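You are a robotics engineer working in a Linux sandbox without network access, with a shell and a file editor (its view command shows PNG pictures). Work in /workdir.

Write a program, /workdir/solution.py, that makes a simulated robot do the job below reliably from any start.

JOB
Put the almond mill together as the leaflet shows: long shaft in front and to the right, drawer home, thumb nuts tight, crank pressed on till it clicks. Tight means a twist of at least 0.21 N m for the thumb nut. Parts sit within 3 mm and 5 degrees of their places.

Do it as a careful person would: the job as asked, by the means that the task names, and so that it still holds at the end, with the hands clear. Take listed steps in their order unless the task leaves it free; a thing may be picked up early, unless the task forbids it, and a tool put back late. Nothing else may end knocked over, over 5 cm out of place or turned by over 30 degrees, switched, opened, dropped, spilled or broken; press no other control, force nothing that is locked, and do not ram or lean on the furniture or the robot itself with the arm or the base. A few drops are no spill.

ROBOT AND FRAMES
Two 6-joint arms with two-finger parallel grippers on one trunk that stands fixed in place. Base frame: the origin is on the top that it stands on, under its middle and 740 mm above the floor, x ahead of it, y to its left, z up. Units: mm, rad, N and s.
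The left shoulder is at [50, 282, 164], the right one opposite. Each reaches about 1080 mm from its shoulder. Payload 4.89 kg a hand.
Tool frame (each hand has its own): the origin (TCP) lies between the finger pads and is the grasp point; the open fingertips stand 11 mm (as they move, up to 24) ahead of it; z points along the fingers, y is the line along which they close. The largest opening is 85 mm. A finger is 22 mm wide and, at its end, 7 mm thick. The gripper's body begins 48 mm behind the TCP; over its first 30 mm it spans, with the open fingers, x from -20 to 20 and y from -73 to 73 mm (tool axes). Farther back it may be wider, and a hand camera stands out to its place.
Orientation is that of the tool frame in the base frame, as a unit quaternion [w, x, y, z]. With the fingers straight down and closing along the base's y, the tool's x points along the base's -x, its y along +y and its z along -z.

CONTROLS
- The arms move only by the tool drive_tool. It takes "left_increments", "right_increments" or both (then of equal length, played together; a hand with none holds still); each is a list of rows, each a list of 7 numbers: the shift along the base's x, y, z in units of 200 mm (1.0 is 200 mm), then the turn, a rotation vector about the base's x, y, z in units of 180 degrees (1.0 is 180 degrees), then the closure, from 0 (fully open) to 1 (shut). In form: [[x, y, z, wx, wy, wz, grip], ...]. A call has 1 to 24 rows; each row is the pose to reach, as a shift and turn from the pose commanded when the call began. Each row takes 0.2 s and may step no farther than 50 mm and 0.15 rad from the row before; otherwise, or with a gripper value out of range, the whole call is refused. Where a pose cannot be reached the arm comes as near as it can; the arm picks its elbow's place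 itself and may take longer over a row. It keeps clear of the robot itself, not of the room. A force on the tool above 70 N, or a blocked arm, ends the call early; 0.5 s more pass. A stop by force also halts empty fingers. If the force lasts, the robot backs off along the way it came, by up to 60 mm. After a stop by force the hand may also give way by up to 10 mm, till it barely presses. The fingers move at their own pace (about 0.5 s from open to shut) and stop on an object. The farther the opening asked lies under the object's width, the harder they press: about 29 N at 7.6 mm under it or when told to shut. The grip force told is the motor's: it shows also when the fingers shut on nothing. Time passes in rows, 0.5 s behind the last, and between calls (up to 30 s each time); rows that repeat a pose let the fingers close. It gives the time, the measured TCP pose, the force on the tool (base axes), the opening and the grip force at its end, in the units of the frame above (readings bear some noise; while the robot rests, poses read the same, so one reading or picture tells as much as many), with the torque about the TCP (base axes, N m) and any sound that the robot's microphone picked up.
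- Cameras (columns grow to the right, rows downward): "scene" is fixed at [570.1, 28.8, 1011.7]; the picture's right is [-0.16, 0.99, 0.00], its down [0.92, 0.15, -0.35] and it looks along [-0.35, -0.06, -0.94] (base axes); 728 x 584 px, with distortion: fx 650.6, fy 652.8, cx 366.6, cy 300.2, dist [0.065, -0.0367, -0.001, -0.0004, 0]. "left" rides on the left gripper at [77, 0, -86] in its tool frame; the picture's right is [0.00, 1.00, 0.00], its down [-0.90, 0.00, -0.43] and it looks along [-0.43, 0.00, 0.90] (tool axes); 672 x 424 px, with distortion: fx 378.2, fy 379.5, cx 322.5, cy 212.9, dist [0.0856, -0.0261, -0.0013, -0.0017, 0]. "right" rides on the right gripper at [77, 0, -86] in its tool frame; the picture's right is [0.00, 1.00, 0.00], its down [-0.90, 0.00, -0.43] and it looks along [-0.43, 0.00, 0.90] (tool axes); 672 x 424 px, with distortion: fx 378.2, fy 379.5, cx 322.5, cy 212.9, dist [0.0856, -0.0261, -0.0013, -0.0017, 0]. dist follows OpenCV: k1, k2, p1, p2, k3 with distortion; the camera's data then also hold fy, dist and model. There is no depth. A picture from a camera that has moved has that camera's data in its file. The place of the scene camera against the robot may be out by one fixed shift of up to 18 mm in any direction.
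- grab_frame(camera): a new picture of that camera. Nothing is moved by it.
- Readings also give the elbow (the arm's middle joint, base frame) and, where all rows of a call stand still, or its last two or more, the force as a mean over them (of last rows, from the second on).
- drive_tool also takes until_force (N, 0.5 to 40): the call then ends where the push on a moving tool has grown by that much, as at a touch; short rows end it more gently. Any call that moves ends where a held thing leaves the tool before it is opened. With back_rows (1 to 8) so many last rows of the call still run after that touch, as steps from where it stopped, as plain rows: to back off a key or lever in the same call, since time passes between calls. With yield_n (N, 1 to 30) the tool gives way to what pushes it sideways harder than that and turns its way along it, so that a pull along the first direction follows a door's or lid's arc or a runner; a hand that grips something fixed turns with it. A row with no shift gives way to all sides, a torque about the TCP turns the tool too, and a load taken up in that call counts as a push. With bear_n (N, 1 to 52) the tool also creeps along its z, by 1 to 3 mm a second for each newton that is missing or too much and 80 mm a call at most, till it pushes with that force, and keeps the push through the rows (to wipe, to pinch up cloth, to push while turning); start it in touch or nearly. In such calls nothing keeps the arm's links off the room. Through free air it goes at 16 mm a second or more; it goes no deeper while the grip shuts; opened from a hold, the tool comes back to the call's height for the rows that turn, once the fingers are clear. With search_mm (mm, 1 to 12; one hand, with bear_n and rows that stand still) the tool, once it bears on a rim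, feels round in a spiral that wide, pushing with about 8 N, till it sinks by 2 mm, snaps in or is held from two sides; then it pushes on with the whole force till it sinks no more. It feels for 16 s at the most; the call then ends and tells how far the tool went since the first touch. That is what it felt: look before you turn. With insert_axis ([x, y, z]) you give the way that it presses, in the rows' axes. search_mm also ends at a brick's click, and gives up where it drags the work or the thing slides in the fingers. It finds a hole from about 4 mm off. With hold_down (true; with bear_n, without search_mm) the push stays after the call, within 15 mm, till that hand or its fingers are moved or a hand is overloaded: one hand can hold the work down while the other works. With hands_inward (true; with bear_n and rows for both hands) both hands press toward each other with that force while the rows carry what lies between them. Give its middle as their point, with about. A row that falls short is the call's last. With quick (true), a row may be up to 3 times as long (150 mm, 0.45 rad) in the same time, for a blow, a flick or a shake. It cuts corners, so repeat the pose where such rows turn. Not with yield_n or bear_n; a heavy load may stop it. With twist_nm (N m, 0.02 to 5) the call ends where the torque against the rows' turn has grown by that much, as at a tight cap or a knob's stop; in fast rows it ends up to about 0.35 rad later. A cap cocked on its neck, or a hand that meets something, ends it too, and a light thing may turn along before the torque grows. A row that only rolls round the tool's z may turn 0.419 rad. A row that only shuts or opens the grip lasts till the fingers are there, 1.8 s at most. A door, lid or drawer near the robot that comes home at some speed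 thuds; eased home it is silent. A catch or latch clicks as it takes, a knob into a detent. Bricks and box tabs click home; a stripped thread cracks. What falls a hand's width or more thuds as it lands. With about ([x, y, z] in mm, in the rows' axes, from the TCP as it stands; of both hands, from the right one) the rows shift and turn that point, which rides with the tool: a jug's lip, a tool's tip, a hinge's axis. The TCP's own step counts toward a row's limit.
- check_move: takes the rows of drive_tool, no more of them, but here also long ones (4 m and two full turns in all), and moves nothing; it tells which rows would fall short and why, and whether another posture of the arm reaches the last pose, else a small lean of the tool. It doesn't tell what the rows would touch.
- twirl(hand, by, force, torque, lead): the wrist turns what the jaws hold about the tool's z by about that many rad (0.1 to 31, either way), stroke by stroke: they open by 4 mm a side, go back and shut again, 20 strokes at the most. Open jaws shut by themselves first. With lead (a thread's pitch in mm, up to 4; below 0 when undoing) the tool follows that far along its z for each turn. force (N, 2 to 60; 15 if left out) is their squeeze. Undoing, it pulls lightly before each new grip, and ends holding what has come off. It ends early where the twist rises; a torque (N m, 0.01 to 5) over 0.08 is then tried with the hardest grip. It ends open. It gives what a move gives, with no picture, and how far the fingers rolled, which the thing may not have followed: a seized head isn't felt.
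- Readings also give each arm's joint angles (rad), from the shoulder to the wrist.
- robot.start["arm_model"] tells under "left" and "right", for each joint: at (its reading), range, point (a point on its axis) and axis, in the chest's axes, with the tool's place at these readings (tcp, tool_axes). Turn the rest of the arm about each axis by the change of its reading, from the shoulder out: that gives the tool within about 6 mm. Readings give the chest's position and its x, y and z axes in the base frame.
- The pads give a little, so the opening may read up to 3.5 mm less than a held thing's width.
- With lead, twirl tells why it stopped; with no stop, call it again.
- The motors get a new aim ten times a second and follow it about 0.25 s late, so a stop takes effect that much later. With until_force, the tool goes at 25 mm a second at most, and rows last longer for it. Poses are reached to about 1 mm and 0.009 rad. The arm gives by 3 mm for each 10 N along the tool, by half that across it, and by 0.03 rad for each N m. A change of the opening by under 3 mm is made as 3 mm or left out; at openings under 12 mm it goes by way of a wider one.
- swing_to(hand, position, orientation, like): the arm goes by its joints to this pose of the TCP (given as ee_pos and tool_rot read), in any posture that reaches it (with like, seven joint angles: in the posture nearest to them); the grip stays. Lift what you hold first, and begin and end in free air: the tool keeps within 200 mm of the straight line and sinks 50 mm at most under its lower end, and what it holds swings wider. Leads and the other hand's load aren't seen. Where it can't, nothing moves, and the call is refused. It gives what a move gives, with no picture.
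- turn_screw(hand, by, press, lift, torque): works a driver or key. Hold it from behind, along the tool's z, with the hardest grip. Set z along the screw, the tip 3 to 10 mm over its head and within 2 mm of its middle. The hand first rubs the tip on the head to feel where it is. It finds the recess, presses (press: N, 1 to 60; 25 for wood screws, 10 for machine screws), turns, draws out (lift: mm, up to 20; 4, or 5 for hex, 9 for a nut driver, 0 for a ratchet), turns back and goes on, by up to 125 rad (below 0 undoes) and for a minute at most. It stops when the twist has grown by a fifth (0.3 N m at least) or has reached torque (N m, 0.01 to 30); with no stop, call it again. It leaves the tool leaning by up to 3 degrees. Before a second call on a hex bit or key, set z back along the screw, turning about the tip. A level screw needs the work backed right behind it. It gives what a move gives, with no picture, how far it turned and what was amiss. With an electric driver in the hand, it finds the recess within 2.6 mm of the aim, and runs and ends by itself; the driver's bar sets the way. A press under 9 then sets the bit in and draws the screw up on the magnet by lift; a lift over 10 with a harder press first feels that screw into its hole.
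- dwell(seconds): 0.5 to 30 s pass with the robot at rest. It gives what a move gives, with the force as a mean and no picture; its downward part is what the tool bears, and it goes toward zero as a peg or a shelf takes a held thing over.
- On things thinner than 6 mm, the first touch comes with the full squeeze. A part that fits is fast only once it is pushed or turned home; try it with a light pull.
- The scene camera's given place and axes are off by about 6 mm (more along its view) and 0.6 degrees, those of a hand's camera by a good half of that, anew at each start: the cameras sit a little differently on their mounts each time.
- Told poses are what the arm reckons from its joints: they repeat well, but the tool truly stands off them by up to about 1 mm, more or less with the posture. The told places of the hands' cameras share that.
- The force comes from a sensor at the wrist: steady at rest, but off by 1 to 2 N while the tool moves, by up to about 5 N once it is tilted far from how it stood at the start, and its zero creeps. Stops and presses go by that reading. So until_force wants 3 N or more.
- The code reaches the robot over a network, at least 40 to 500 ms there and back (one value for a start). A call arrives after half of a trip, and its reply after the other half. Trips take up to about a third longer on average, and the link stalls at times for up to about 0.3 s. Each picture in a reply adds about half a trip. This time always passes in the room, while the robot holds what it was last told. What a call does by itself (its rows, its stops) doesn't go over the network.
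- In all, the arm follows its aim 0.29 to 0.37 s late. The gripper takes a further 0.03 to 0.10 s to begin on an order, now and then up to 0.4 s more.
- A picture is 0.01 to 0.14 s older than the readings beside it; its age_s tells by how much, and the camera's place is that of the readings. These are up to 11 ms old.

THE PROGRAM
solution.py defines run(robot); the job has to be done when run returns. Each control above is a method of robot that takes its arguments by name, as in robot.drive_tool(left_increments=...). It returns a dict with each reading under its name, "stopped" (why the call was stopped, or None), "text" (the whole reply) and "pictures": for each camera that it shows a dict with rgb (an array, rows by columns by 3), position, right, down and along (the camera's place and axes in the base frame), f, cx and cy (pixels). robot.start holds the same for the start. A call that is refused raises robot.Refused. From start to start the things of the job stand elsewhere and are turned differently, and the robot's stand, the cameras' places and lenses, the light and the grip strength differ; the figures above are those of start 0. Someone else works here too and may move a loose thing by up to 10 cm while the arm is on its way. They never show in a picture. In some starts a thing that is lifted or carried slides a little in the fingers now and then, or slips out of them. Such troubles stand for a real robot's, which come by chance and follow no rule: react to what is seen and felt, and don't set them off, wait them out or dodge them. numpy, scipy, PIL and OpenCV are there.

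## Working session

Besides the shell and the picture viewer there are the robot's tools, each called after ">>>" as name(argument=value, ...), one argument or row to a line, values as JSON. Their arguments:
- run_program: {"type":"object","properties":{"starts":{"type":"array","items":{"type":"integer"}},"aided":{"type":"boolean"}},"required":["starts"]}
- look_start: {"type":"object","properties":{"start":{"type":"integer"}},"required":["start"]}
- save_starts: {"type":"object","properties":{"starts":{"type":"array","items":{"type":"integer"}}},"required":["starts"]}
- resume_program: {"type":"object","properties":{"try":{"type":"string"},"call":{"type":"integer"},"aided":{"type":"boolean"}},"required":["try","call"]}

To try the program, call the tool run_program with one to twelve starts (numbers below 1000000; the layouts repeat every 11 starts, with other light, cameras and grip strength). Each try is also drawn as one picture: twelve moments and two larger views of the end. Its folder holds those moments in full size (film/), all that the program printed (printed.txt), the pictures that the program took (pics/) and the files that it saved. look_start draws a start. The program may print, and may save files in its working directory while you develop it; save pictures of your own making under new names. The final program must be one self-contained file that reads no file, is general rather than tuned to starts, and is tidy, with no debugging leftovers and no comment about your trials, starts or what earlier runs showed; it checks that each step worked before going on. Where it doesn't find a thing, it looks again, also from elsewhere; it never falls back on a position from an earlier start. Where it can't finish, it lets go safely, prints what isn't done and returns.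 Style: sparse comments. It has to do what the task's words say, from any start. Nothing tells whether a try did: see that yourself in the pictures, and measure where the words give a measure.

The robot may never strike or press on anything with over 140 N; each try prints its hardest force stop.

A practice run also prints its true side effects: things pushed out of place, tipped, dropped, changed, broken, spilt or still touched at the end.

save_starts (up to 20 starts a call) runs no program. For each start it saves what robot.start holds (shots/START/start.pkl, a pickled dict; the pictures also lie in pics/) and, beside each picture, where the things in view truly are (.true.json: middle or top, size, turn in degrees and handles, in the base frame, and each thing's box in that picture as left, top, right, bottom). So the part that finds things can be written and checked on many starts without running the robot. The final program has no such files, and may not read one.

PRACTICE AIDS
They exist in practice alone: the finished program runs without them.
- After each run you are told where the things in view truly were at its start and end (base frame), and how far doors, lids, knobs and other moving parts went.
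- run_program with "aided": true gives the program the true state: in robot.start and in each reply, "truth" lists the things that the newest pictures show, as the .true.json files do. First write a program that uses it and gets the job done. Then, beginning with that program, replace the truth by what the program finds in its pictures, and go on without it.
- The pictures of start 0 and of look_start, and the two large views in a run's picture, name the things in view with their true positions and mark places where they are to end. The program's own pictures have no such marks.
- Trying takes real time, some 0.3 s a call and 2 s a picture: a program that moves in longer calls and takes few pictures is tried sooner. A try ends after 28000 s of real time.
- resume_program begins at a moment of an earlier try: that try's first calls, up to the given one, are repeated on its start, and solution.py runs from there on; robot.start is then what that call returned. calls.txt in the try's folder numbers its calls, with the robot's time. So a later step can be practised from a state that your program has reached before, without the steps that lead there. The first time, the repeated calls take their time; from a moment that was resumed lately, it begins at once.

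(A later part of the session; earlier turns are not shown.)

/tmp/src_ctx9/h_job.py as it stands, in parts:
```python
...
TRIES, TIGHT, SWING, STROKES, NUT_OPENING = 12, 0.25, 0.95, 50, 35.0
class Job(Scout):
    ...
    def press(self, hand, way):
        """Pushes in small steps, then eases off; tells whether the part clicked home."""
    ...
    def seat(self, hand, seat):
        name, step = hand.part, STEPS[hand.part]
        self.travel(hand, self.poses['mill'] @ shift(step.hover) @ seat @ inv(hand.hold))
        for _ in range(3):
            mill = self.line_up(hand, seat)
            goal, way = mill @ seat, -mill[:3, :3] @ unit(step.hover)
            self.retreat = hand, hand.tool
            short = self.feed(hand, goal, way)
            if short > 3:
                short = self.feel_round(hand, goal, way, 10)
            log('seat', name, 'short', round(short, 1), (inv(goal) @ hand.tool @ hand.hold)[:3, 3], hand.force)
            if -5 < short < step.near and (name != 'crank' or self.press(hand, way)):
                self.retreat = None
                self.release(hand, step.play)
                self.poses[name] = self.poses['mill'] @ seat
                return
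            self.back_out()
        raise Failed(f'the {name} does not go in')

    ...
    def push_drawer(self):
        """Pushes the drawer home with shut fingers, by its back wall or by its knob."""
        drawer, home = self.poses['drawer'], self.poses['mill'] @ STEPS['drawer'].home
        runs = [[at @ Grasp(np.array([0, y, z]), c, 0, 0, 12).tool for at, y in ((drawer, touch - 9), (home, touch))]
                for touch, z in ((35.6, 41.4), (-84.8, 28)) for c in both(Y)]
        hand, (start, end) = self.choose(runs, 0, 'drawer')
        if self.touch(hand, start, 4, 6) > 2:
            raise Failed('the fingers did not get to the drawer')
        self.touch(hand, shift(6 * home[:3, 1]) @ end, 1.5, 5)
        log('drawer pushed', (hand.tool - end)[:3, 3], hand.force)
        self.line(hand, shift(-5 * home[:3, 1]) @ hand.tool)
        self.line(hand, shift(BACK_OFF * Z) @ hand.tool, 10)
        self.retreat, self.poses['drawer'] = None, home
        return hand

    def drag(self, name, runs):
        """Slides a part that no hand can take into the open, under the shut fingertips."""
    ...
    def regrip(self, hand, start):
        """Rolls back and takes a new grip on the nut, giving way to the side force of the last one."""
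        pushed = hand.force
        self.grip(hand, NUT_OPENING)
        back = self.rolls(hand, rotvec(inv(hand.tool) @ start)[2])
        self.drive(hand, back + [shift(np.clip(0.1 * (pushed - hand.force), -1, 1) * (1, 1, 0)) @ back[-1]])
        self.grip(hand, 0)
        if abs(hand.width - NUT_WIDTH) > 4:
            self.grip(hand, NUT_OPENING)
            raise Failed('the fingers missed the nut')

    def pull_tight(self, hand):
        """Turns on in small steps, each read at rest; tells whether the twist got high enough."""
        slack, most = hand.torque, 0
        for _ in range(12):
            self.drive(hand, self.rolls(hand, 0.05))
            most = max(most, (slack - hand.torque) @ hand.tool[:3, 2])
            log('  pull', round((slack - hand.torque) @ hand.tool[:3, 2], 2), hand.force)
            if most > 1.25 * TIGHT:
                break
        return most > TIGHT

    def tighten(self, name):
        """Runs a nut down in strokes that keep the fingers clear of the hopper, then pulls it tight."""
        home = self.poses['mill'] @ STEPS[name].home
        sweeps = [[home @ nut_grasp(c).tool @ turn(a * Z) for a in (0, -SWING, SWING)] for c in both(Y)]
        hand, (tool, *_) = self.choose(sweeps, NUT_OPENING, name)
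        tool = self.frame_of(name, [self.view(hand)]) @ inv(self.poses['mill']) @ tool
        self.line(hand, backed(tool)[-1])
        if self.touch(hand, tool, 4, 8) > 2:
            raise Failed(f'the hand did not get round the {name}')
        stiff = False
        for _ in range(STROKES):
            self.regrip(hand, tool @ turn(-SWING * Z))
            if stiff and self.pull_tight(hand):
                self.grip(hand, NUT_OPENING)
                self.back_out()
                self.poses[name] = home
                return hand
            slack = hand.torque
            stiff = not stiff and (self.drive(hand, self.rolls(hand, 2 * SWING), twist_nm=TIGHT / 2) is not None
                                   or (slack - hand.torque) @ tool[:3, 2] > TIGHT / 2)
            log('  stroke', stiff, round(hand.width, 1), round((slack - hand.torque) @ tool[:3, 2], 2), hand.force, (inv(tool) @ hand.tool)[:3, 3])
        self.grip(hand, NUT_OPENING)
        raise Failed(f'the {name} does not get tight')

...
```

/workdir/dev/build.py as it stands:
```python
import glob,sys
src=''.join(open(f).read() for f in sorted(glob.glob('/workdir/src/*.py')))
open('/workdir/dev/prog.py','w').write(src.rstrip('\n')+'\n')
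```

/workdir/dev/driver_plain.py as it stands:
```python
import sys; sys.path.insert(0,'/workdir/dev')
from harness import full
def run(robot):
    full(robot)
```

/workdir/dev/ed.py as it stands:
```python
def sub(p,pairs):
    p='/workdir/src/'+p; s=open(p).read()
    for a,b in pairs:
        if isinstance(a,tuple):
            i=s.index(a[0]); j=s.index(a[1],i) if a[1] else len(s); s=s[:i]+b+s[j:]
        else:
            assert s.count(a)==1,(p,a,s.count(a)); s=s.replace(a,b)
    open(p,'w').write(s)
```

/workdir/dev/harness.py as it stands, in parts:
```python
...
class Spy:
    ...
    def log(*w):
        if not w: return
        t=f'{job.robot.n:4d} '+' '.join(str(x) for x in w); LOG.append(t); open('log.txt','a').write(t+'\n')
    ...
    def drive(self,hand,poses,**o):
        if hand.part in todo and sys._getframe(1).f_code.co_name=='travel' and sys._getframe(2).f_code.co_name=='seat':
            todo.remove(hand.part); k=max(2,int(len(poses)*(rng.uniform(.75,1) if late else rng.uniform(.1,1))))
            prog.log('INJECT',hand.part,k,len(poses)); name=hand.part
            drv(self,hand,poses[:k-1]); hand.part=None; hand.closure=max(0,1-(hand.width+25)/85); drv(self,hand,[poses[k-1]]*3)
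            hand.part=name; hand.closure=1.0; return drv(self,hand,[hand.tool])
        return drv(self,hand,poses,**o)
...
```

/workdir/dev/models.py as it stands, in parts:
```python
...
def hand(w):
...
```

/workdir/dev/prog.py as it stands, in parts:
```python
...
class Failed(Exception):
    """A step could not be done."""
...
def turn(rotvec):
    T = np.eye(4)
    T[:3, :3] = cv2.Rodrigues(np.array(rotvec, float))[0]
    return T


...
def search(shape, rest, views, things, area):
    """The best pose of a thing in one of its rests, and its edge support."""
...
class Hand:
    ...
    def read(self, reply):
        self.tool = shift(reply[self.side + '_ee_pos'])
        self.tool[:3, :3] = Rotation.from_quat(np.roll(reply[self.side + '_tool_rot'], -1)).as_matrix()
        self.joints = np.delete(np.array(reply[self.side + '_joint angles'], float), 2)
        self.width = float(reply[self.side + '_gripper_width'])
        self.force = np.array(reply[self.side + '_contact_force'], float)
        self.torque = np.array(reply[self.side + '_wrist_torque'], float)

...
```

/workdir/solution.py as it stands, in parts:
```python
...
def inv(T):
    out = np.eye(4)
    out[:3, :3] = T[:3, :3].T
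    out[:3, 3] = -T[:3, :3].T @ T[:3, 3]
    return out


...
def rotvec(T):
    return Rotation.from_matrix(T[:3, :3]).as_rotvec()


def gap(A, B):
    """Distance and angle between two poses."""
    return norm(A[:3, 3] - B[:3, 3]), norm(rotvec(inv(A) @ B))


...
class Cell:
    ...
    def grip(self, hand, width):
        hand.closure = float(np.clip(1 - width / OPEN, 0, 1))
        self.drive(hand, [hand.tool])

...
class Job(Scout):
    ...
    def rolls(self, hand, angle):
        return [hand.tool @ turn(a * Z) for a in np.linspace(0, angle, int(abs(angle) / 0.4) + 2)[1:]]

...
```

```bash
cd /workdir && python3 - <<'EOF'
import glob,re
for d in sorted(glob.glob('runs/053_*')+glob.glob('runs/046_*')):
    L=open(d+'/log.txt').read().splitlines()
    cur=[];last=[]
    for l in L:
        if ' stroke ' in l:
            if cur: print(d[5:],'   (not tight)',' '.join(cur)); cur=[]
            last.append(l.split('stroke')[1].split()[0][0]+l.split('stroke')[1].split()[2])
        if ' pull ' in l: cur.append(l.split('pull')[1].split()[0])
        if re.search(r'check (first|second) nut',l) and cur:
            print(d[5:],' '.join(last[-3:]),'|',' '.join(cur)); cur=[];last=[]
EOF
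cat dev/harness.py
```

```text
046_start56 F0.03 F0.02 T-0.13 | 0.16 0.17 0.21 0.23 0.26 0.28 0.33
046_start56    (not tight) 0.03 0.03 0.03 0.03 0.03 0.03 0.02 0.02 0.03 0.02 0.02 -0.01
046_start56    (not tight) 0.02 0.05 0.04 0.03 0.03 0.04 0.04 0.04 0.05 0.03 0.05 0.04
046_start56    (not tight) 0.03 0.02 0.03 0.03 0.02 0.01 0.03 0.02 0.03 0.03 0.02 0.02
046_start56    (not tight) 0.01 -0.01 0.02 -0.01 0.0 -0.01 0.0 -0.0 -0.01 0.01 0.0 0.01
046_start56    (not tight) 0.04 0.04 0.03 0.03 0.04 0.04 0.03 0.03 0.04 0.04 0.05 0.04
046_start56    (not tight) 0.02 0.04 0.04 0.04 0.03 0.03 0.03 0.02 0.04 0.03 0.04 0.03
046_start56    (not tight) 0.04 0.04 0.03 0.03 0.05 0.03 0.02 0.03 0.01 0.04 0.03 -0.01
046_start56    (not tight) 0.03 0.03 0.03 0.03 0.03 0.03 0.02 0.02 0.03 0.03 0.03 0.02
046_start56 F0.0 F0.02 T-0.11 | 0.16 0.2 0.28 0.29 0.3 0.26 0.24 0.18 0.14 0.1 0.13 0.24
046_start57 F-0.03 F0.03 T-0.09 | 0.09 0.15 0.17 0.21 0.27 0.3 0.27 0.22 0.2 0.16 0.13 0.05
046_start57    (not tight) 0.03 0.04 0.05 0.04 0.04 0.03 0.04 0.03 0.03 0.04 0.03 0.03
046_start57    (not tight) 0.03 0.03 0.03 0.01 0.02 0.03 0.02 0.03 0.02 0.02 0.03 0.02
046_start57    (not tight) 0.03 0.03 0.04 0.03 0.04 0.03 0.03 0.04 0.03 0.04 0.04 0.03
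046_start57    (not tight) 0.03 0.02 0.04 0.02 0.03 0.02 0.02 0.03 0.02 0.02 0.03 0.03
046_start57    (not tight) 0.03 0.03 0.02 0.04 0.04 0.06 0.02 0.04 0.02 0.06 0.03 0.04
046_start57    (not tight) 0.01 0.01 0.01 0.01 0.02 0.01 0.01 0.01 0.01 0.01 0.02 0.02
046_start57    (not tight) 0.0 0.0 -0.01 0.01 -0.01 0.02 0.0 0.01 0.01 -0.0 0.0 0.03
046_start57    (not tight) 0.02 0.03 0.05 0.02 0.03 0.03 0.02 0.04 0.04 0.04 0.02 0.02
046_start57    (not tight) 0.02 0.01 0.02 -0.0 0.01 0.01 -0.02 -0.0 0.01 0.01 -0.01 0.01
046_start57    (not tight) 0.02 -0.01 0.0 -0.01 -0.01 0.01 0.0 0.01 0.01 0.02 0.02 0.02
046_start57 T-0.02 F0.0 T-0.07 | 0.09 0.06 0.12 0.18 0.18 0.21 0.23 0.35
046_start58 F0.02 F0.04 T-0.12 | 0.12 0.16 0.19 0.22 0.23 0.22 0.16 0.13 0.01 0.12 0.27 0.31
046_start58 F0.01 F0.02 T-0.19 | 0.24 0.18 0.15 0.1 0.08 0.21 0.27 0.3 0.35
046_start59 F0.05 F0.1 T-0.14 | 0.14 0.16 0.2 0.19 0.2 0.17 0.12 0.08 0.06 0.16 0.25 0.29
046_start59 F0.02 F0.08 T-0.16 | 0.19 0.19 0.17 0.13 0.01 0.16 0.24 0.26 0.32
046_start60 F0.02 F0.1 T-0.29 | 0.13 0.13 0.24 0.33
046_start60 T-0.36 | 0.16 0.13 0.05 0.23 0.36
046_start60 T-0.17 | 0.22 0.24 0.28 0.32
046_start60 T-0.34 | 0.16 0.12 0.03 0.12 0.27 0.41
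046_start60 T-0.2 | 0.23 0.3 0.31 0.37
046_start60 T-0.36 | 0.2 0.15 0.11 0.1 0.23 0.32
046_start60 T-0.19 | 0.21 0.28 0.28 0.3 0.41
046_start60 T-0.19 | 0.17 0.3 0.34
046_start60 T-0.28 | 0.12 0.06 0.21 0.31 0.41
046_start60 T-0.18 | 0.23 0.34
046_start60 T-0.25 | 0.11 0.27 0.3 0.34
046_start60 T-0.2 | 0.17 0.24 0.25 0.31 0.36
046_start60 F0.01 F0.01 T-0.07 | 0.17 0.19 0.21 0.24 0.28 0.25 0.24 0.19 0.13 0.06 0.13 0.26
046_start61 F0.01 F0.02 T0.14 | 0.11 0.11 0.16 0.19 0.23 0.32
046_start61    (not tight) 0.03 0.03 0.04 0.03 0.03 0.0 0.04 0.04 0.04 -0.03 0.04 0.04
046_start61    (not tight) 0.04 0.05 0.03 0.04 0.04 0.04 0.03 0.04 0.04 0.03 0.04 0.03
046_start61    (not tight) 0.03 0.02 0.03 0.02 0.02 0.03 0.02 0.03 0.01 0.02 0.03 0.03
046_start61    (not tight) 0.03 0.04 0.04 0.05 0.04 0.04 0.05 0.05 0.03 0.04 0.04 0.04
046_start61    (not tight) 0.05 0.03 0.05 0.03 0.04 0.03 0.05 0.04 0.04 0.05 0.05 0.03
046_start61    (not tight) 0.0 0.02 0.02 0.02 0.01 -0.01 0.01 -0.01 0.03 0.02 0.03 0.02
046_start61 T-0.03 F0.0 T-0.1 | 0.13 0.18 0.14 0.22 0.17 0.2 0.15 0.07 0.04 0.08 0.2 0.28
046_start62 F0.03 F0.05 T-0.15 | 0.23 0.18 0.16 0.1 0.07 0.23 0.27 0.31 0.33
046_start62 F0.07 F0.05 T-0.13 | 0.15 0.21 0.21 0.24 0.29 0.32
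046_start63 F0.03 F0.03 T-0.16 | 0.17 0.19 0.18 0.09 0.11 0.03 0.16 0.18 0.25 0.26 0.32
046_start63    (not tight) 0.01 0.02 0.01 0.03 -0.0 0.03 0.03 0.01 0.03 0.02 0.01 0.03
046_start63    (not tight) 0.04 0.03 0.05 0.04 0.07 0.04 0.04 0.06 0.0 0.05 0.04 0.03
046_start63    (not tight) 0.01 0.02 0.04 0.02 0.02 0.01 0.02 0.02 0.03 0.01 0.02 0.03
046_start63    (not tight) 0.05 0.04 0.04 0.07 0.09 0.11 0.11 0.16 0.14 0.19 0.23 0.21
046_start63 T-0.04 F0.0 T-0.14 | 0.1 0.02 0.09 0.15 0.19 0.18 0.16 0.29 0.31 0.34
046_start64 F0.01 F0.06 T-0.13 | 0.15 0.19 0.21 0.24 0.24 0.31 0.33
046_start64 F0.02 F0.03 T-0.14 | 0.13 0.09 0.11 0.18 0.21 0.27 0.29 0.29 0.39
046_start65 F0.05 F-0.01 T-0.16 | 0.18 0.21 0.22 0.28 0.29 0.34
046_start65 F-0.0 F0.02 T-0.08 | 0.19 0.15 0.07 0.17 0.24 0.23 0.24 0.34
046_start66 F0.02 F0.03 T-0.16 | 0.15 0.15 0.21 0.22 0.18 0.16 0.05 0.15 0.24 0.3 0.37
046_start66 T-0.34 | 0.28 0.38
046_start66 T0.2 | 0.24 0.35
046_start66 T0.06 | 0.1 0.25 0.35
046_start66 F0.05 F0.02 T-0.13 | 0.13 0.07 0.17 0.2 0.2 0.23 0.28 0.34
053_start67 F-0.02 F0.02 T-0.14 | 0.17 0.19 0.16 0.21 0.25 0.31 0.31 0.41
053_start67    (not tight) 0.14 0.16 0.2 0.24 0.22 0.23 0.23 0.18 0.15 0.04 0.05 0.23
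053_start67 T-0.13 F0.0 T-0.25 | 0.17 0.28 0.34
053_start68 F0.04 F0.04 T-0.1 | 0.14 0.18 0.2 0.22 0.26 0.27 0.36
053_start68 F0.04 F0.02 T-0.15 | 0.14 0.17 0.18 0.25 0.27 0.31 0.37
053_start69 F0.04 F0.02 T-0.12 | 0.17 0.17 0.23 0.25 0.29 0.3 0.34
053_start69 F0.0 F0.02 T-0.16 | 0.18 0.22 0.25 0.25 0.27 0.24 0.22 0.16 0.05 0.15 0.28 0.32
053_start70 F0.01 F-0.0 T-0.26 | 0.08 -0.01 0.09 0.23 0.34
053_start70 F0.0 F0.02 T-0.13 | 0.11 0.02 0.16 0.18 0.22 0.26 0.33
053_start71 F-0.02 F0.01 T-0.1 | 0.11 0.14 0.18 0.24 0.29 0.28 0.31 0.24 0.21 0.17 0.1 -0.0
053_start71 F-0.01 F0.03 T-0.12 | 0.15 0.17 0.15 0.2 0.29 0.29 0.21 0.15 0.12 0.01 0.12 0.25
053_start72 F0.02 F0.03 T-0.12 | 0.16 0.23 0.05 0.1 0.11 0.38
053_start72 F-0.0 F-0.0 T-0.16 | 0.18 0.24 0.24 0.31 0.33
053_start73 F0.05 F-0.0 T-0.2 | 0.23 0.28 0.22 0.19 0.12 0.25 0.28 0.37
053_start73 F0.04 F0.03 T-0.13 | 0.21 0.26 0.28 0.32
053_start74 F0.03 F0.05 T-0.05 | 0.2 0.18 0.18 0.17 0.13 0.08 0.1 0.21 0.24 0.31 0.32
053_start74 F0.04 F-0.0 T-0.1 | 0.03 0.13 0.14 0.16 0.19 0.26 0.26 0.29 0.36
053_start75 F-0.04 F-0.01 T-0.16 | 0.08 0.1 0.06 0.02 0.01 0.06 0.08 0.17 0.1 0.27 0.1 0.24
053_start75 F0.01 F0.01 T-0.14 | 0.17 0.09 0.19 0.26 0.26 0.25 0.29 0.33
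053_start76 F0.03 F0.06 T-0.16 | 0.14 0.1 0.19 0.2 0.19 0.24 0.25 0.29 0.33
053_start76 F0.07 F0.01 T-0.08 | 0.16 0.03 0.18 0.29 0.31 0.38
053_start77 F0.02 F0.01 T-0.14 | 0.15 0.09 0.25 0.23 0.18 0.16 0.11 0.02 0.14 0.24 0.32
053_start77 F0.02 F0.04 T-0.18 | 0.2 0.15 0.12 0.2 0.23 0.32
import sys,pickle,os; sys.path.insert(0,'/workdir/dev')
import numpy as np
np.set_printoptions(precision=2,suppress=True,linewidth=170,legacy='1.25')
import prog
from prog import *
class Spy:
    """counts calls, keeps pictures"""
    def __init__(s,robot,n=0): s.r=robot; s.n=n; s.start=robot.start; s.Refused=robot.Refused; s.last=robot.start; s.shots=[]; s.keys=set(robot.start)|{'stopped','text','pictures','fingers rolled','strokes'}
    def __getattr__(s,k):
        f=getattr(s.r,k)
        def g(**a):
            s.n+=1; r=f(**a)
            if k=='grab_frame': s.shots.append((a['camera'],r['pictures'][a['camera']],{k:v for k,v in s.last.items() if k!='pictures'},s.n))
            elif 'left_ee_pos' in r: s.last=r
            if r.get('stopped') and 'as much as was asked' not in r['stopped']: prog.log(f'  [{s.n}] {k} stopped:',r['stopped'])
            extra={x:r[x] for x in r if x not in s.keys and 'mean' not in x and 'allow' not in x and 'stopped in row' not in x}
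            if extra and k!='grab_frame': prog.log(f'  [{s.n}] extra',extra)
            return r
        return g
LOG=[]
def quiet(job):
    def log(*w):
        if not w: return
        t=f'{job.robot.n:4d} '+' '.join(str(x) for x in w); LOG.append(t); open('log.txt','a').write(t+'\n')
    prog.log=log
def save(job,tag):
    pickle.dump(dict(n=job.robot.n,extra={k:v for k,v in job.__dict__.items() if k in('poses','unseen','done','bench','origin','seated')},hands=[h.__dict__ for h in job.hands]),open(f'state_{tag}.pkl','wb')); prog.log('== state',tag,'call',job.robot.n,'t',job.robot.last.get('time_s'))
def load(robot,run,tag):
    import glob
    d=pickle.load(open(glob.glob(f'/workdir/runs/{run}*/state_{tag}.pkl')[0],'rb'))
    job=Job(Spy(robot,d['n'])); job.__dict__.update(d['extra'])
    for h,x in zip(job.hands,d['hands']): h.__dict__.update(x)
    job.note(robot.start); return job
def finish(job): pickle.dump(job.robot.shots,open('log.pkl','wb'))

def steps(job,names):
    quiet(job)
    try:
        for name in names:
            job.install(name); save(job,name.replace(' ','_'))
    finally: finish(job)
def start_no():
    return int(os.getcwd().split('start')[-1].split('_')[0])

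def full(robot,drop=(),late=False,run=None):
    import traceback
    spy=Spy(robot); box=[]
    init=Job.__init__; inst=Job.install; surv=Job.survey
    def i(self,r): init(self,r); box.append(self); quiet(self)
    def ins(self,name): inst(self,name); save(self,name.replace(' ','_'))
    def sv(self): surv(self); save(self,'survey')
    Job.__init__,Job.install,Job.survey=i,ins,sv
    def pr(*a): print(*a); prog.log('PRINT',*a)
    prog.print=pr
    rng=np.random.default_rng(start_no()); todo=list(drop); drv=Job.drive
    def drive(self,hand,poses,**o):
        if hand.part in todo and sys._getframe(1).f_code.co_name=='travel' and sys._getframe(2).f_code.co_name=='seat':
            todo.remove(hand.part); k=max(2,int(len(poses)*(rng.uniform(.75,1) if late else rng.uniform(.1,1))))
            prog.log('INJECT',hand.part,k,len(poses)); name=hand.part
            drv(self,hand,poses[:k-1]); hand.part=None; hand.closure=max(0,1-(hand.width+25)/85); drv(self,hand,[poses[k-1]]*3)
            hand.part=name; hand.closure=1.0; return drv(self,hand,[hand.tool])
        return drv(self,hand,poses,**o)
    Job.drive=drive
    try: (run or prog.run)(spy)
    finally: finish(box[0])
```

```bash
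cd /workdir && sed -n 236,262p runs/053_start75/calls.txt | cut -c1-200; sed -n 98,106p runs/053_start75/log.txt | cut -c1-140; cat dev/driver_resume.py
```

```text
236 498.2 s drive_tool
237 499.3 s drive_tool
238 502.4 s drive_tool
239 504.4 s drive_tool
240 506.3 s drive_tool
241 507.4 s drive_tool
242 509.4 s drive_tool
243 510.6 s drive_tool
244 512.5 s drive_tool
245 513.6 s drive_tool
246 514.6 s drive_tool
247 515.5 s drive_tool
248 516.5 s drive_tool
249 517.5 s drive_tool
250 518.4 s drive_tool
251 519.6 s drive_tool
252 520.5 s drive_tool
253 521.5 s drive_tool
254 522.6 s drive_tool
255 523.6 s drive_tool
256 524.8 s drive_tool
257 525.8 s drive_tool
258 527.3 s drive_tool
259 530.7 s drive_tool
260 530.8 s grab_frame
261 534.5 s drive_tool
262 534.6 s grab_frame
 222   stroke False 27.6 -0.01 [ 0.7 -0.8  0.4] [0.85 1.72 0.71]
 226   stroke False 28.1 0.04 [-1.7  0.4  2.1] [0.86 1.42 0.11]
 230   stroke False 27.1 0.03 [-0.1 -1.1  0.2] [0.65 1.72 0.21]
 234   stroke False 28.1 -0.04 [-0.6 -0.2  0.4] [0.55 1.52 0.41]
 238   stroke False 27.6 -0.01 [-0.7  0.3  0.4] [0.56 1.32 0.41]
 242   [242] drive_tool stopped: stopped in row 5 (left hand): the torque grew by the amount asked; the commanded pose is now the measured o
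 242   stroke True 27.1 -0.16 [-0.2  0.4  0.3] [0.46 1.32 0.41]
 246   pull 0.08 [-0.3  0.2  0.3]
 247   pull 0.1 [0.3 0.6 0.3]
import sys; sys.path.insert(0,'/workdir/dev')
from harness import *
CASES={23:('047_start23','survey','drawer'),28:('047_start28','hopper','first nut'),30:('047_start30','hopper','first nut')}
FORCE=False
def run(robot):
    r,tag,name=CASES[start_no()]
    job=load(robot,r,tag); quiet(job)
    prog.print=lambda *a:(print(*a),prog.log('PRINT',*a))
    for h in job.hands: h.closure=1.0 if h.width<1 else 1-h.width/85
    job.poses[name]=pickle.load(open(f'/tmp/{r}.pkl','rb'))[0]
    if name!='drawer': job.tighten=lambda name: (_ for _ in ()).throw(SystemExit)
    try:
        if FORCE: job.drag(name,list(Planner(name,job.poses,job.hands,[]).drags(job.poses[name])))
        job.install(name)
    except SystemExit: pass
    finally: finish(job); print('\n'.join(l[:150] for l in LOG if '  mill' not in l and '  held' not in l))
```

```bash
cd /workdir && cat > dev/driver_twist.py <<'EOF'
import sys; sys.path.insert(0,'/workdir/dev')
from harness import *
def run(robot):
    job=Job(robot); hand=min(job.hands,key=lambda h:h.tool[2,3]); hand.closure=1-hand.width/85
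    tz=lambda: round(float(-hand.torque@hand.tool[:3,2]),2)
    def rest(tag,n=3):
        o=[]
        for _ in range(n): job.drive(hand,[hand.tool]); o.append(tz())
        print(tag,round(hand.width,1),o)
    print('start',tz(),hand.width)
    rest('open',5)
    for rep in range(3):
        start=hand.tool
        job.grip(hand,0); print('gripped',tz()); o=[]
        for _ in range(16):
            job.drive(hand,job.rolls(hand,0.05)); o.append(tz())
        print('pull',o,'turned',rotvec(inv(start)@hand.tool)[2].round(2))
        job.grip(hand,35); print('opened',tz())
        job.drive(hand,job.rolls(hand,rotvec(inv(hand.tool)@start)[2])); rest('open')
    job.grip(hand,0); print('gripped',tz()); o=[]
    for _ in range(24):
        job.drive(hand,job.rolls(hand,-0.05)); o.append(tz())
    print('undo',o)
EOF
cp dev/driver_twist.py solution.py
```

```text
(no output)
```

>>> resume_program(
  try="053_start75",
  call=244,
)

```text
start 75: the program ran to its end; ended at 607 s after 96 calls; force stops 0; side effects: am nut2 is still touched; picture: runs/054_start75/film.png
truly, at the start (base frame, mm): flour drawer middle [48.0, 173.0, 21.0], turned -93.0 degrees; short shaft roller middle [310.0, -240.0, 30.0], turned -7.0 degrees; long shaft roller middle [224.0, -251.0, 30.0], turned 8.0 degrees; mill hopper middle [297.0, 191.0, 28.0], turned 61.0 degrees; hopper lid middle [124.0, 294.0, 17.0], turned 168.0 degrees; thumb nut middle [130.0, -172.0, 9.0], turned 19.0 degrees; thumb nut middle [186.0, -133.0, 9.0], turned -78.0 degrees; mill crank middle [84.0, -274.0, 9.0], turned -4.0 degrees; leaflet middle [499.0, 14.0, 133.0], turned -87.0 degrees
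truly, at the end (base frame, mm): flour drawer middle [205.0, 11.0, 29.0], turned -90.0 degrees; short shaft roller middle [237.0, 10.0, 98.0], turned -1.0 degrees; long shaft roller middle [192.0, -13.0, 98.0], turned 0.0 degrees; mill hopper middle [215.0, 10.0, 153.0], turned -90.0 degrees; hopper lid middle [124.0, 294.0, 17.0], turned 168.0 degrees; thumb nut middle [130.0, -172.0, 9.0], turned 19.0 degrees; thumb nut middle [215.0, 78.0, 137.0], turned 166.0 degrees; mill crank middle [84.0, -274.0, 9.0], turned -4.0 degrees; leaflet middle [499.0, 14.0, 133.0], turned -87.0 degrees; roller rest middle [269.0, -234.0, 7.0], turned -98.0 degrees; gun barrel middle [280.0, -580.0, 45.0], turned -90.0 degrees; round nozzle middle [175.0, -524.0, 22.0], turned -90.0 degrees; nozzle block middle [175.0, -560.0, 11.0], turned -90.0 degrees; star nozzle middle [175.0, -596.0, 22.0], turned -90.0 degrees
start -0.0 35.5
open 35.5 [-0.0, -0.0, -0.0, -0.0, -0.0]
gripped -0.07
pull [0.18, 0.12, 0.13, 0.06, 0.03, 0.18, 0.17, 0.23, 0.26, 0.38, 0.35, 0.33, 0.3, 0.21, 0.23, 0.19] turned 0.79
opened -0.02
open 35.2 [-0.01, -0.01, -0.01]
gripped -0.06
pull [0.31, 0.37, 0.32, 0.27, 0.22, 0.21, 0.14, 0.1, 0.07, 0.1, 0.17, 0.31, 0.33, 0.26, 0.31, 0.19] turned 0.79
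opened -0.01
open 35.2 [-0.01, -0.01, -0.01]
gripped -0.07
pull [0.24, 0.31, 0.34, 0.28, 0.25, 0.25, 0.19, 0.21, 0.15, 0.08, 0.05, 0.23, 0.34, 0.39, 0.3, 0.26] turned 0.8
opened -0.04
open 34.8 [-0.03, -0.03, -0.03]
gripped -0.03
undo [-0.37, -0.31, -0.27, -0.27, -0.18, -0.16, -0.12, -0.06, -0.13, -0.29, -0.35, -0.44, -0.35, -0.3, -0.23, -0.22, -0.19, -0.15, -0.12, -0.08, -0.19, -0.3, -0.33, -0.32]
```

```bash
cd /workdir && python3 - <<'EOF'
import sys; sys.path.insert(0,'dev')
from ed import sub
sub('h_job.py',[
('''        """Rolls back and takes a new grip on the nut, giving way to the side force of the last one."""
''','''        """Rolls back and takes a new grip on the nut, giving way to the side force of the last one.

        Returns the torque with open fingers, since the grip alone already twists the nut.
        """
'''),
('''(1, 1, 0)) @ back[-1]])
        self.grip(hand, 0)
''','''(1, 1, 0)) @ back[-1]])
        slack = hand.torque
        self.grip(hand, 0)
'''),
('''            raise Failed('the fingers missed the nut')

    def pull_tight(self, hand):
''','''            raise Failed('the fingers missed the nut')
        return slack

    def pull_tight(self, hand, slack):
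'''),
('''        slack, most = hand.torque, 0
''','''        most = 0
'''),
('''            self.regrip(hand, tool @ turn(-SWING * Z))
            if stiff and self.pull_tight(hand):
''','''            slack = self.regrip(hand, tool @ turn(-SWING * Z))
            if stiff and self.pull_tight(hand, slack):
'''),
('''                return hand
            slack = hand.torque
            stiff''','''                return hand
            stiff'''),
("log('  stroke', stiff, round(hand.width, 1),","log('  stroke', stiff, round(hand.width, 1), round((slack - hand.torque) @ tool[:3, 2], 2), 'zero', round(-slack @ tool[:3, 2], 2),"),
("log('  pull', round((slack - hand.torque) @ hand.tool[:3, 2], 2), hand.force)","log('  pull', round((slack - hand.torque) @ hand.tool[:3, 2], 2), 'zero', round(-slack @ hand.tool[:3, 2], 2), hand.force)"),
])
EOF
python3 dev/build.py; sed -n '/def rolls/,/def fasten/p' src/h_job.py
```

```text
    def rolls(self, hand, angle):
        return [hand.tool @ turn(a * Z) for a in np.linspace(0, angle, int(abs(angle) / 0.4) + 2)[1:]]

    def regrip(self, hand, start):
        """Rolls back and takes a new grip on the nut, giving way to the side force of the last one.

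        Returns the torque with open fingers, since the grip alone already twists the nut.
        """
        pushed = hand.force
        self.grip(hand, NUT_OPENING)
        back = self.rolls(hand, rotvec(inv(hand.tool) @ start)[2])
        self.drive(hand, back + [shift(np.clip(0.1 * (pushed - hand.force), -1, 1) * (1, 1, 0)) @ back[-1]])
        slack = hand.torque
        self.grip(hand, 0)
        if abs(hand.width - NUT_WIDTH) > 4:
            self.grip(hand, NUT_OPENING)
            raise Failed('the fingers missed the nut')
        return slack

    def pull_tight(self, hand, slack):
        """Turns on in small steps, each read at rest; tells whether the twist got high enough."""
        most = 0
        for _ in range(12):
            self.drive(hand, self.rolls(hand, 0.05))
            most = max(most, (slack - hand.torque) @ hand.tool[:3, 2])
            log('  pull', round((slack - hand.torque) @ hand.tool[:3, 2], 2), 'zero', round(-slack @ hand.tool[:3, 2], 2), hand.force)
            if most > 1.25 * TIGHT:
                break
        return most > TIGHT

    def tighten(self, name):
        """Runs a nut down in strokes that keep the fingers clear of the hopper, then pulls it tight."""
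        home = self.poses['mill'] @ STEPS[name].home
        sweeps = [[home @ nut_grasp(c).tool @ turn(a * Z) for a in (0, -SWING, SWING)] for c in both(Y)]
        hand, (tool, *_) = self.choose(sweeps, NUT_OPENING, name)
        tool = self.frame_of(name, [self.view(hand)]) @ inv(self.poses['mill']) @ tool
        self.line(hand, backed(tool)[-1])
        if self.touch(hand, tool, 4, 8) > 2:
            raise Failed(f'the hand did not get round the {name}')
        stiff = False
        for _ in range(STROKES):
            slack = self.regrip(hand, tool @ turn(-SWING * Z))
            if stiff and self.pull_tight(hand, slack):
                self.grip(hand, NUT_OPENING)
                self.back_out()
                self.poses[name] = home
                return hand
            stiff = not stiff and (self.drive(hand, self.rolls(hand, 2 * SWING), twist_nm=TIGHT / 2) is not None
                                   or (slack - hand.torque) @ tool[:3, 2] > TIGHT / 2)
            log('  stroke', stiff, round(hand.width, 1), round((slack - hand.torque) @ tool[:3, 2], 2), 'zero', round(-slack @ tool[:3, 2], 2), round((slack - hand.torque) @ tool[:3, 2], 2), hand.force, (inv(tool) @ hand.tool)[:3, 3])
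        self.grip(hand, NUT_OPENING)
        raise Failed(f'the {name} does not get tight')

    def fasten(self, name):
```

```bash
cd /workdir && python3 - <<'EOF'
import glob,re
for d in sorted(glob.glob('runs/0[3-5]*')):
    try: L=open(d+'/log.txt').read().splitlines()
    except OSError: continue
    for i,l in enumerate(L):
        if 'since the first touch' in l:
            nxt=[x for x in L[i+1:i+14] if ' seat ' in x][:1]+[x for x in L[i+1:i+24] if ' check ' in x][:1]
            print(d[5:],l.split(':')[-1][:24],'|',' | '.join(x.strip()[:75] for x in nxt))
EOF
```

```text
032_start1  [-0.5, -0.6, -8.6]} | 180 seat first nut short -1.2 [ 1.26 -1.02 -1.21] [-0.4 -0.4  1. ]
033_start34  [0.8, 0.4, -8.6]} | 163 seat first nut short -2.8 [-1.62  2.04 -2.81] [ 0.5 -0.7  0.4]
033_start35  [-0.3, -0.4, -0.4]} | 131 seat first nut short 0.0 [-0.02 -1.05  0.01] [-0.3 -1.7  0.7]
033_start35  [0.2, 12.3, -2.4]} | 581 seat crank short -0.1 [-0.09 -1.18 -2.68] [ 1.3 -2.6 -1.6] | 589 check crank [-1.01  0.05  0.24] [-119.87    0.4    -0.01] 0.79
033_start36  [-1.0, -11.0, 0.9]} | 584 seat crank short 0.2 [0.17 1.46 0.39] [-0.6  3.  -0.3] | 591 check crank [-0.72  3.42  0.15] [-117.22   -0.2     0.37] 0.56
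033_start36  [0.8, 1.4, 0.0]} | 613 seat lid short 6.4 [ 0.71 -0.67  6.41] [-0.8  0.1  0.9]
033_start36  [2.2, 0.8, -0.3]} | 620 seat lid short 6.9 [ 0.51 -1.07  6.9 ] [-10.4   3.1   6. ]
033_start36  [0.7, 1.6, 0.2]} | 631 seat lid short 7.3 [ 1.21 -0.65  7.32] [-1.  -0.5  1.2] | 662 check lid [ 1.    0.4  -1.13] [-0.69  0.01  0.31] 0.88
033_start37  [-1.3, -0.3, -0.7]} | 90 seat short roller short -0.9 [ 0.59 -0.65 -0.85] [11.3  9.4  2.7] | 93 check short roller [ 0.78 -0.    0.26] [0.   0.12 0.51] 0.87
033_start37  [0.1, 10.1, 0.1]} | 401 seat crank short 0.5 [0.46 0.37 0.36] [-0.2 -1.  -0.2] | 408 check crank [-0.63  0.05 -0.21] [-119.92   -0.34   -0.19] 0.59
033_start37  [-0.7, -0.6, -6.4]} | 430 seat lid short -0.5 [ 1.16 -1.61 -0.52] [-0.1  1.4  0.8] | 433 check lid [1.39 0.09 0.29] [0.62 0.52 0.02] 0.54
033_start39  [-0.3, -0.6, -8.3]} | 143 seat first nut short -0.3 [ 0.52 -0.75 -0.29] [0.3 0.5 0.8]
033_start39  [0.2, 10.2, 0.0]} | 537 seat crank short -0.6 [-0.63  0.72 -0.21] [ 0.8 -5.1  0. ] | 545 check crank [-0.45  0.17  0.12] [-123.69    0.11    0.35] 0.57
033_start41  [3.2, 12.5, 3.6]} | 379 seat crank short -0.9 [-0.93  4.92  2.12] [ 0.3 -1.9 -0.8] | 387 check crank [-1.18  0.61  0.38] [-122.11   -0.08   -0.43] 0.76
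033_start42  [-1.1, 0.6, -0.3]} | 422 seat lid short -1.5 [ 0.89 -0.56 -1.49] [-0.5 -0.1  2.2] | 425 check lid [ 0.52  0.12 -0.49] [0.16 0.85 0.24] 0.77
033_start44  [0.2, 0.2, -0.5]} | 165 seat first nut short -1.5 [ 0.27 -1.34 -1.48] [-0.2 -0.1  1.1]
033_start44  [0.2, 0.5, -0.6]} | 280 seat second nut short -1.0 [ 0.46 -0.59 -1.  ] [0.3 0.1 0. ]
033_start44  [8.5, -0.6, 4.9]} | 498 seat crank short -11.6 [-11.58  -5.02   9.41] [-2.   7.5  0.8]
033_start44  [-0.7, -0.1, -2.4]} | 517 seat crank short 12.5 [12.5  -0.24 -2.95] [-2.8  8.7  3.6]
033_start44  [0.1, 0.1, -3.0]} | 526 seat crank short 12.4 [12.43 -1.39 -2.51] [-3.3  5.3  1.4] | 560 check crank [-0.49  0.44  0.07] [-120.55   -0.12    0.16] 0.73
044_start45  [4.3, -0.8, -1.1]} | 96 seat long roller short 0.3 [0.9  3.36 1.57] [-5.2  1.2  5.6] | 99 check long roller [ 0.4   0.38 -0.18] [-0.    0.43 -0.27] 0.79
044_start47  [1.6, 0.9, -3.2]} | 259 seat second nut short -4.0 [ 0.28 -1.22 -4.04] [-4.  -9.2 13.4]
044_start48  [0.8, -1.6, -2.6]} | 396 seat lid short 1.8 [0.29 1.34 1.76] [-2.2 -1.   1.2] | 399 check lid [-0.68  0.3  -0.21] [-2.04  1.58 -0.43] 0.49
044_start49  [-0.9, 0.8, 4.5]} | 455 seat crank short 0.3 [ 0.34 -0.81  4.37] [ 3.9 -6.9  0. ] | 461 check crank [-1.02 -0.38  0.41] [-107.3    -0.16    0.78] 0.86
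044_start51  [0.1, 0.1, -0.5]} | 138 seat first nut short -1.7 [ 0.91  0.4  -1.68] [0.2 0.1 0. ]
044_start52  [1.5, -0.6, -5.8]} | 443 seat lid short -2.2 [ 1.7   1.49 -2.22] [ 1.8 -0.9  2.1] | 446 check lid [ 1.06 -0.35 -0.38] [0.92 1.38 0.47] 0.74
044_start53  [-0.5, -1.1, 0.1]} | 71 seat long roller short -0.9 [ 0.41 -0.25 -0.93] [-0.9  0.7 -3. ] | 74 check long roller [ 0.65  0.34 -0.01] [-0.    0.2  -0.81] 0.79
044_start53  [0.0, -0.4, -0.3]} | 271 seat second nut short -0.1 [ 0.53  0.63 -0.1 ] [-0.3  0.5  0.5]
044_start54  [-0.7, -2.1, -10.7]} | 167 seat first nut short -1.3 [ 0.61 -1.25 -1.28] [ 0.2 -1.2  0.5]
044_start54  [3.4, -1.1, -4.6]} | 453 seat lid short -1.4 [ 0.71  2.76 -1.38] [-0.2 -0.1  0.2] | 456 check lid [ 1.88  2.1  -0.57] [ 1.05 -0.37 -0.04] 0.7
045_start48  [-0.6, -0.9, -5.2]} | 423 seat lid short -1.3 [ 1.93 -0.95 -1.29] [-1.7 -2.3  2.4] | 430 check lid [-0.48 -0.67  0.76] [-0.04  2.54 -0.01] 0.81
046_start56  [-2.9, 2.1, 0.2]} | 134 seat hopper short 6.1 [-1.67 -1.47  6.08] [ 1.3 -0.8 -1.8] | 148 check hopper [0.36 0.17 0.89] [ 0.13 -0.13 -0.07] 0.79
046_start57  [-1.5, -0.5, -5.2]} | 589 seat lid short -2.2 [ 2.24 -0.42 -2.18] [ 0.8 -2.   0.4] | 596 check lid [ 0.05 -1.02 -0.38] [0.23 0.93 0.26] 0.82
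046_start59  [1.2, -1.6, -4.4]} | 446 seat lid short -1.0 [ 0.75 -0.28 -1.04] [0.2 1.1 1.6] | 453 check lid [1.13 1.04 0.43] [ 0.25  2.25 -0.04] 0.75
046_start60  [-0.6, 1.9, -20.4]} | 122 seat hopper short 0.5 [-1.3  -0.24  0.55] [ 1.   0.  -1.6] | 131 check hopper [1.58 0.87 0.53] [-0.08 -0.15 -0.05] 0.68
046_start66  [0.6, 0.4, -8.3]} | 167 seat first nut short -0.5 [ 0.5  -0.74 -0.49] [ 0.  -0.2  1.4]
047_start28  [-0.5, 2.8, -0.1]} | 48 seat drawer short 4.6 [-1.97  0.11  4.57] [ 0.6 -2.   0.3] | 61 check drawer [-1.23 -0.71  0.56] [-0.24 -0.94 -0.25] 0.77
047_start28  [4.4, 0.6, -2.1]} | 79 seat long roller short 2.5 [-0.77  4.07  2.53] [ 0.5 -0.6  4.1] | 88 check long roller [-0.51  0.49 -0.12] [-0.   -1.08 -0.58] 0.61
047_start28  [2.8, 0.1, -1.4]} | 131 seat short roller short 1.7 [ 0.34  1.97 -1.54] [ 0.1 -0.3 -2.8] | 138 check short roller [0.84 1.83 2.44] [-0.    0.06  0.06] 0.69
049_start28  [1.3, 2.5, -10.2]} | 281 seat first nut short 0.7 [-0.36  1.96  0.67] [ 0.8 -3.8  0.4]
050_start30  [0.7, 0.5, -1.1]} | 211 seat first nut short -0.2 [-0.3  -0.4  -0.18] [10.  -0.4  7.4]
053_start67  [-0.1, 13.2, -2.5]} | 396 seat crank short 0.6 [ 0.59 -0.72 -3.05] [ 0.  -1.9 -1. ] | 407 check crank [-0.28  0.59 -1.23] [-122.98    0.1     0.08] 0.88
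053_start67  [0.6, 0.2, -5.2]} | 426 seat lid short -1.9 [-0.21  0.96 -1.85] [-0.5 -1.6  1.1] | 433 check lid [ 0.56 -1.03 -1.14] [ 0.63  0.63 -0.54] 0.79
053_start68  [-0.2, 0.4, 2.4]} | 400 seat crank short -0.2 [-0.21  0.77  0.99] [  4.3 -13.9  -6.1] | 411 check crank [-0.68  0.36 -1.46] [-122.1    -0.13    0.35] 0.73
053_start70  [4.1, 4.3, -3.4]} | 438 seat lid short 1.2 [-4.93  4.94  1.22] [-1.8 -0.9 10.1] | 445 check lid [-8.51 -0.15  6.31] [-1.77  5.08 -1.4 ] 0.71
053_start75  [0.0, 0.9, -5.8]} | 485 seat lid short -1.7 [-1.13 -0.13 -1.71] [0.5 0.8 0.9] | 492 check lid [ 0.47 -0.94 -0.4 ] [0.11 0.08 0.06] 0.65
053_start76  [1.3, -0.4, -1.0]} | 79 seat drawer short 1.3 [1.64 2.25 1.32] [ 1.3 -0.7  7.6] | 92 check drawer [ 0.71 -0.61 -0.05] [-0.27 -0.28 -0.32] 0.67
053_start76  [0.1, -0.2, -0.4]} | 315 seat second nut short -0.8 [ 0.    0.35 -0.8 ] [ 0.1  0.1 -0.1]
```

```bash
cd /workdir && python3 - <<'EOF'
import sys; sys.path.insert(0,'dev')
from ed import sub
sub('h_job.py',[
('''            if -5 < short < step.near and (name != 'crank' or self.press(hand, way)):
''','''            there = -5 < short < step.near and gap(hand.tool @ hand.hold, goal)[0] < 6.5
            if there and (name != 'crank' or self.press(hand, way)):
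'''),
("round((slack - hand.torque) @ tool[:3, 2], 2), 'zero', round(-slack @ tool[:3, 2], 2), round((slack - hand.torque) @ tool[:3, 2], 2), hand.force","round((slack - hand.torque) @ tool[:3, 2], 2), 'zero', round(-slack @ tool[:3, 2], 2), hand.force"),
])
EOF
python3 dev/build.py; cp dev/driver_plain.py solution.py
```

```text
(no output)
```

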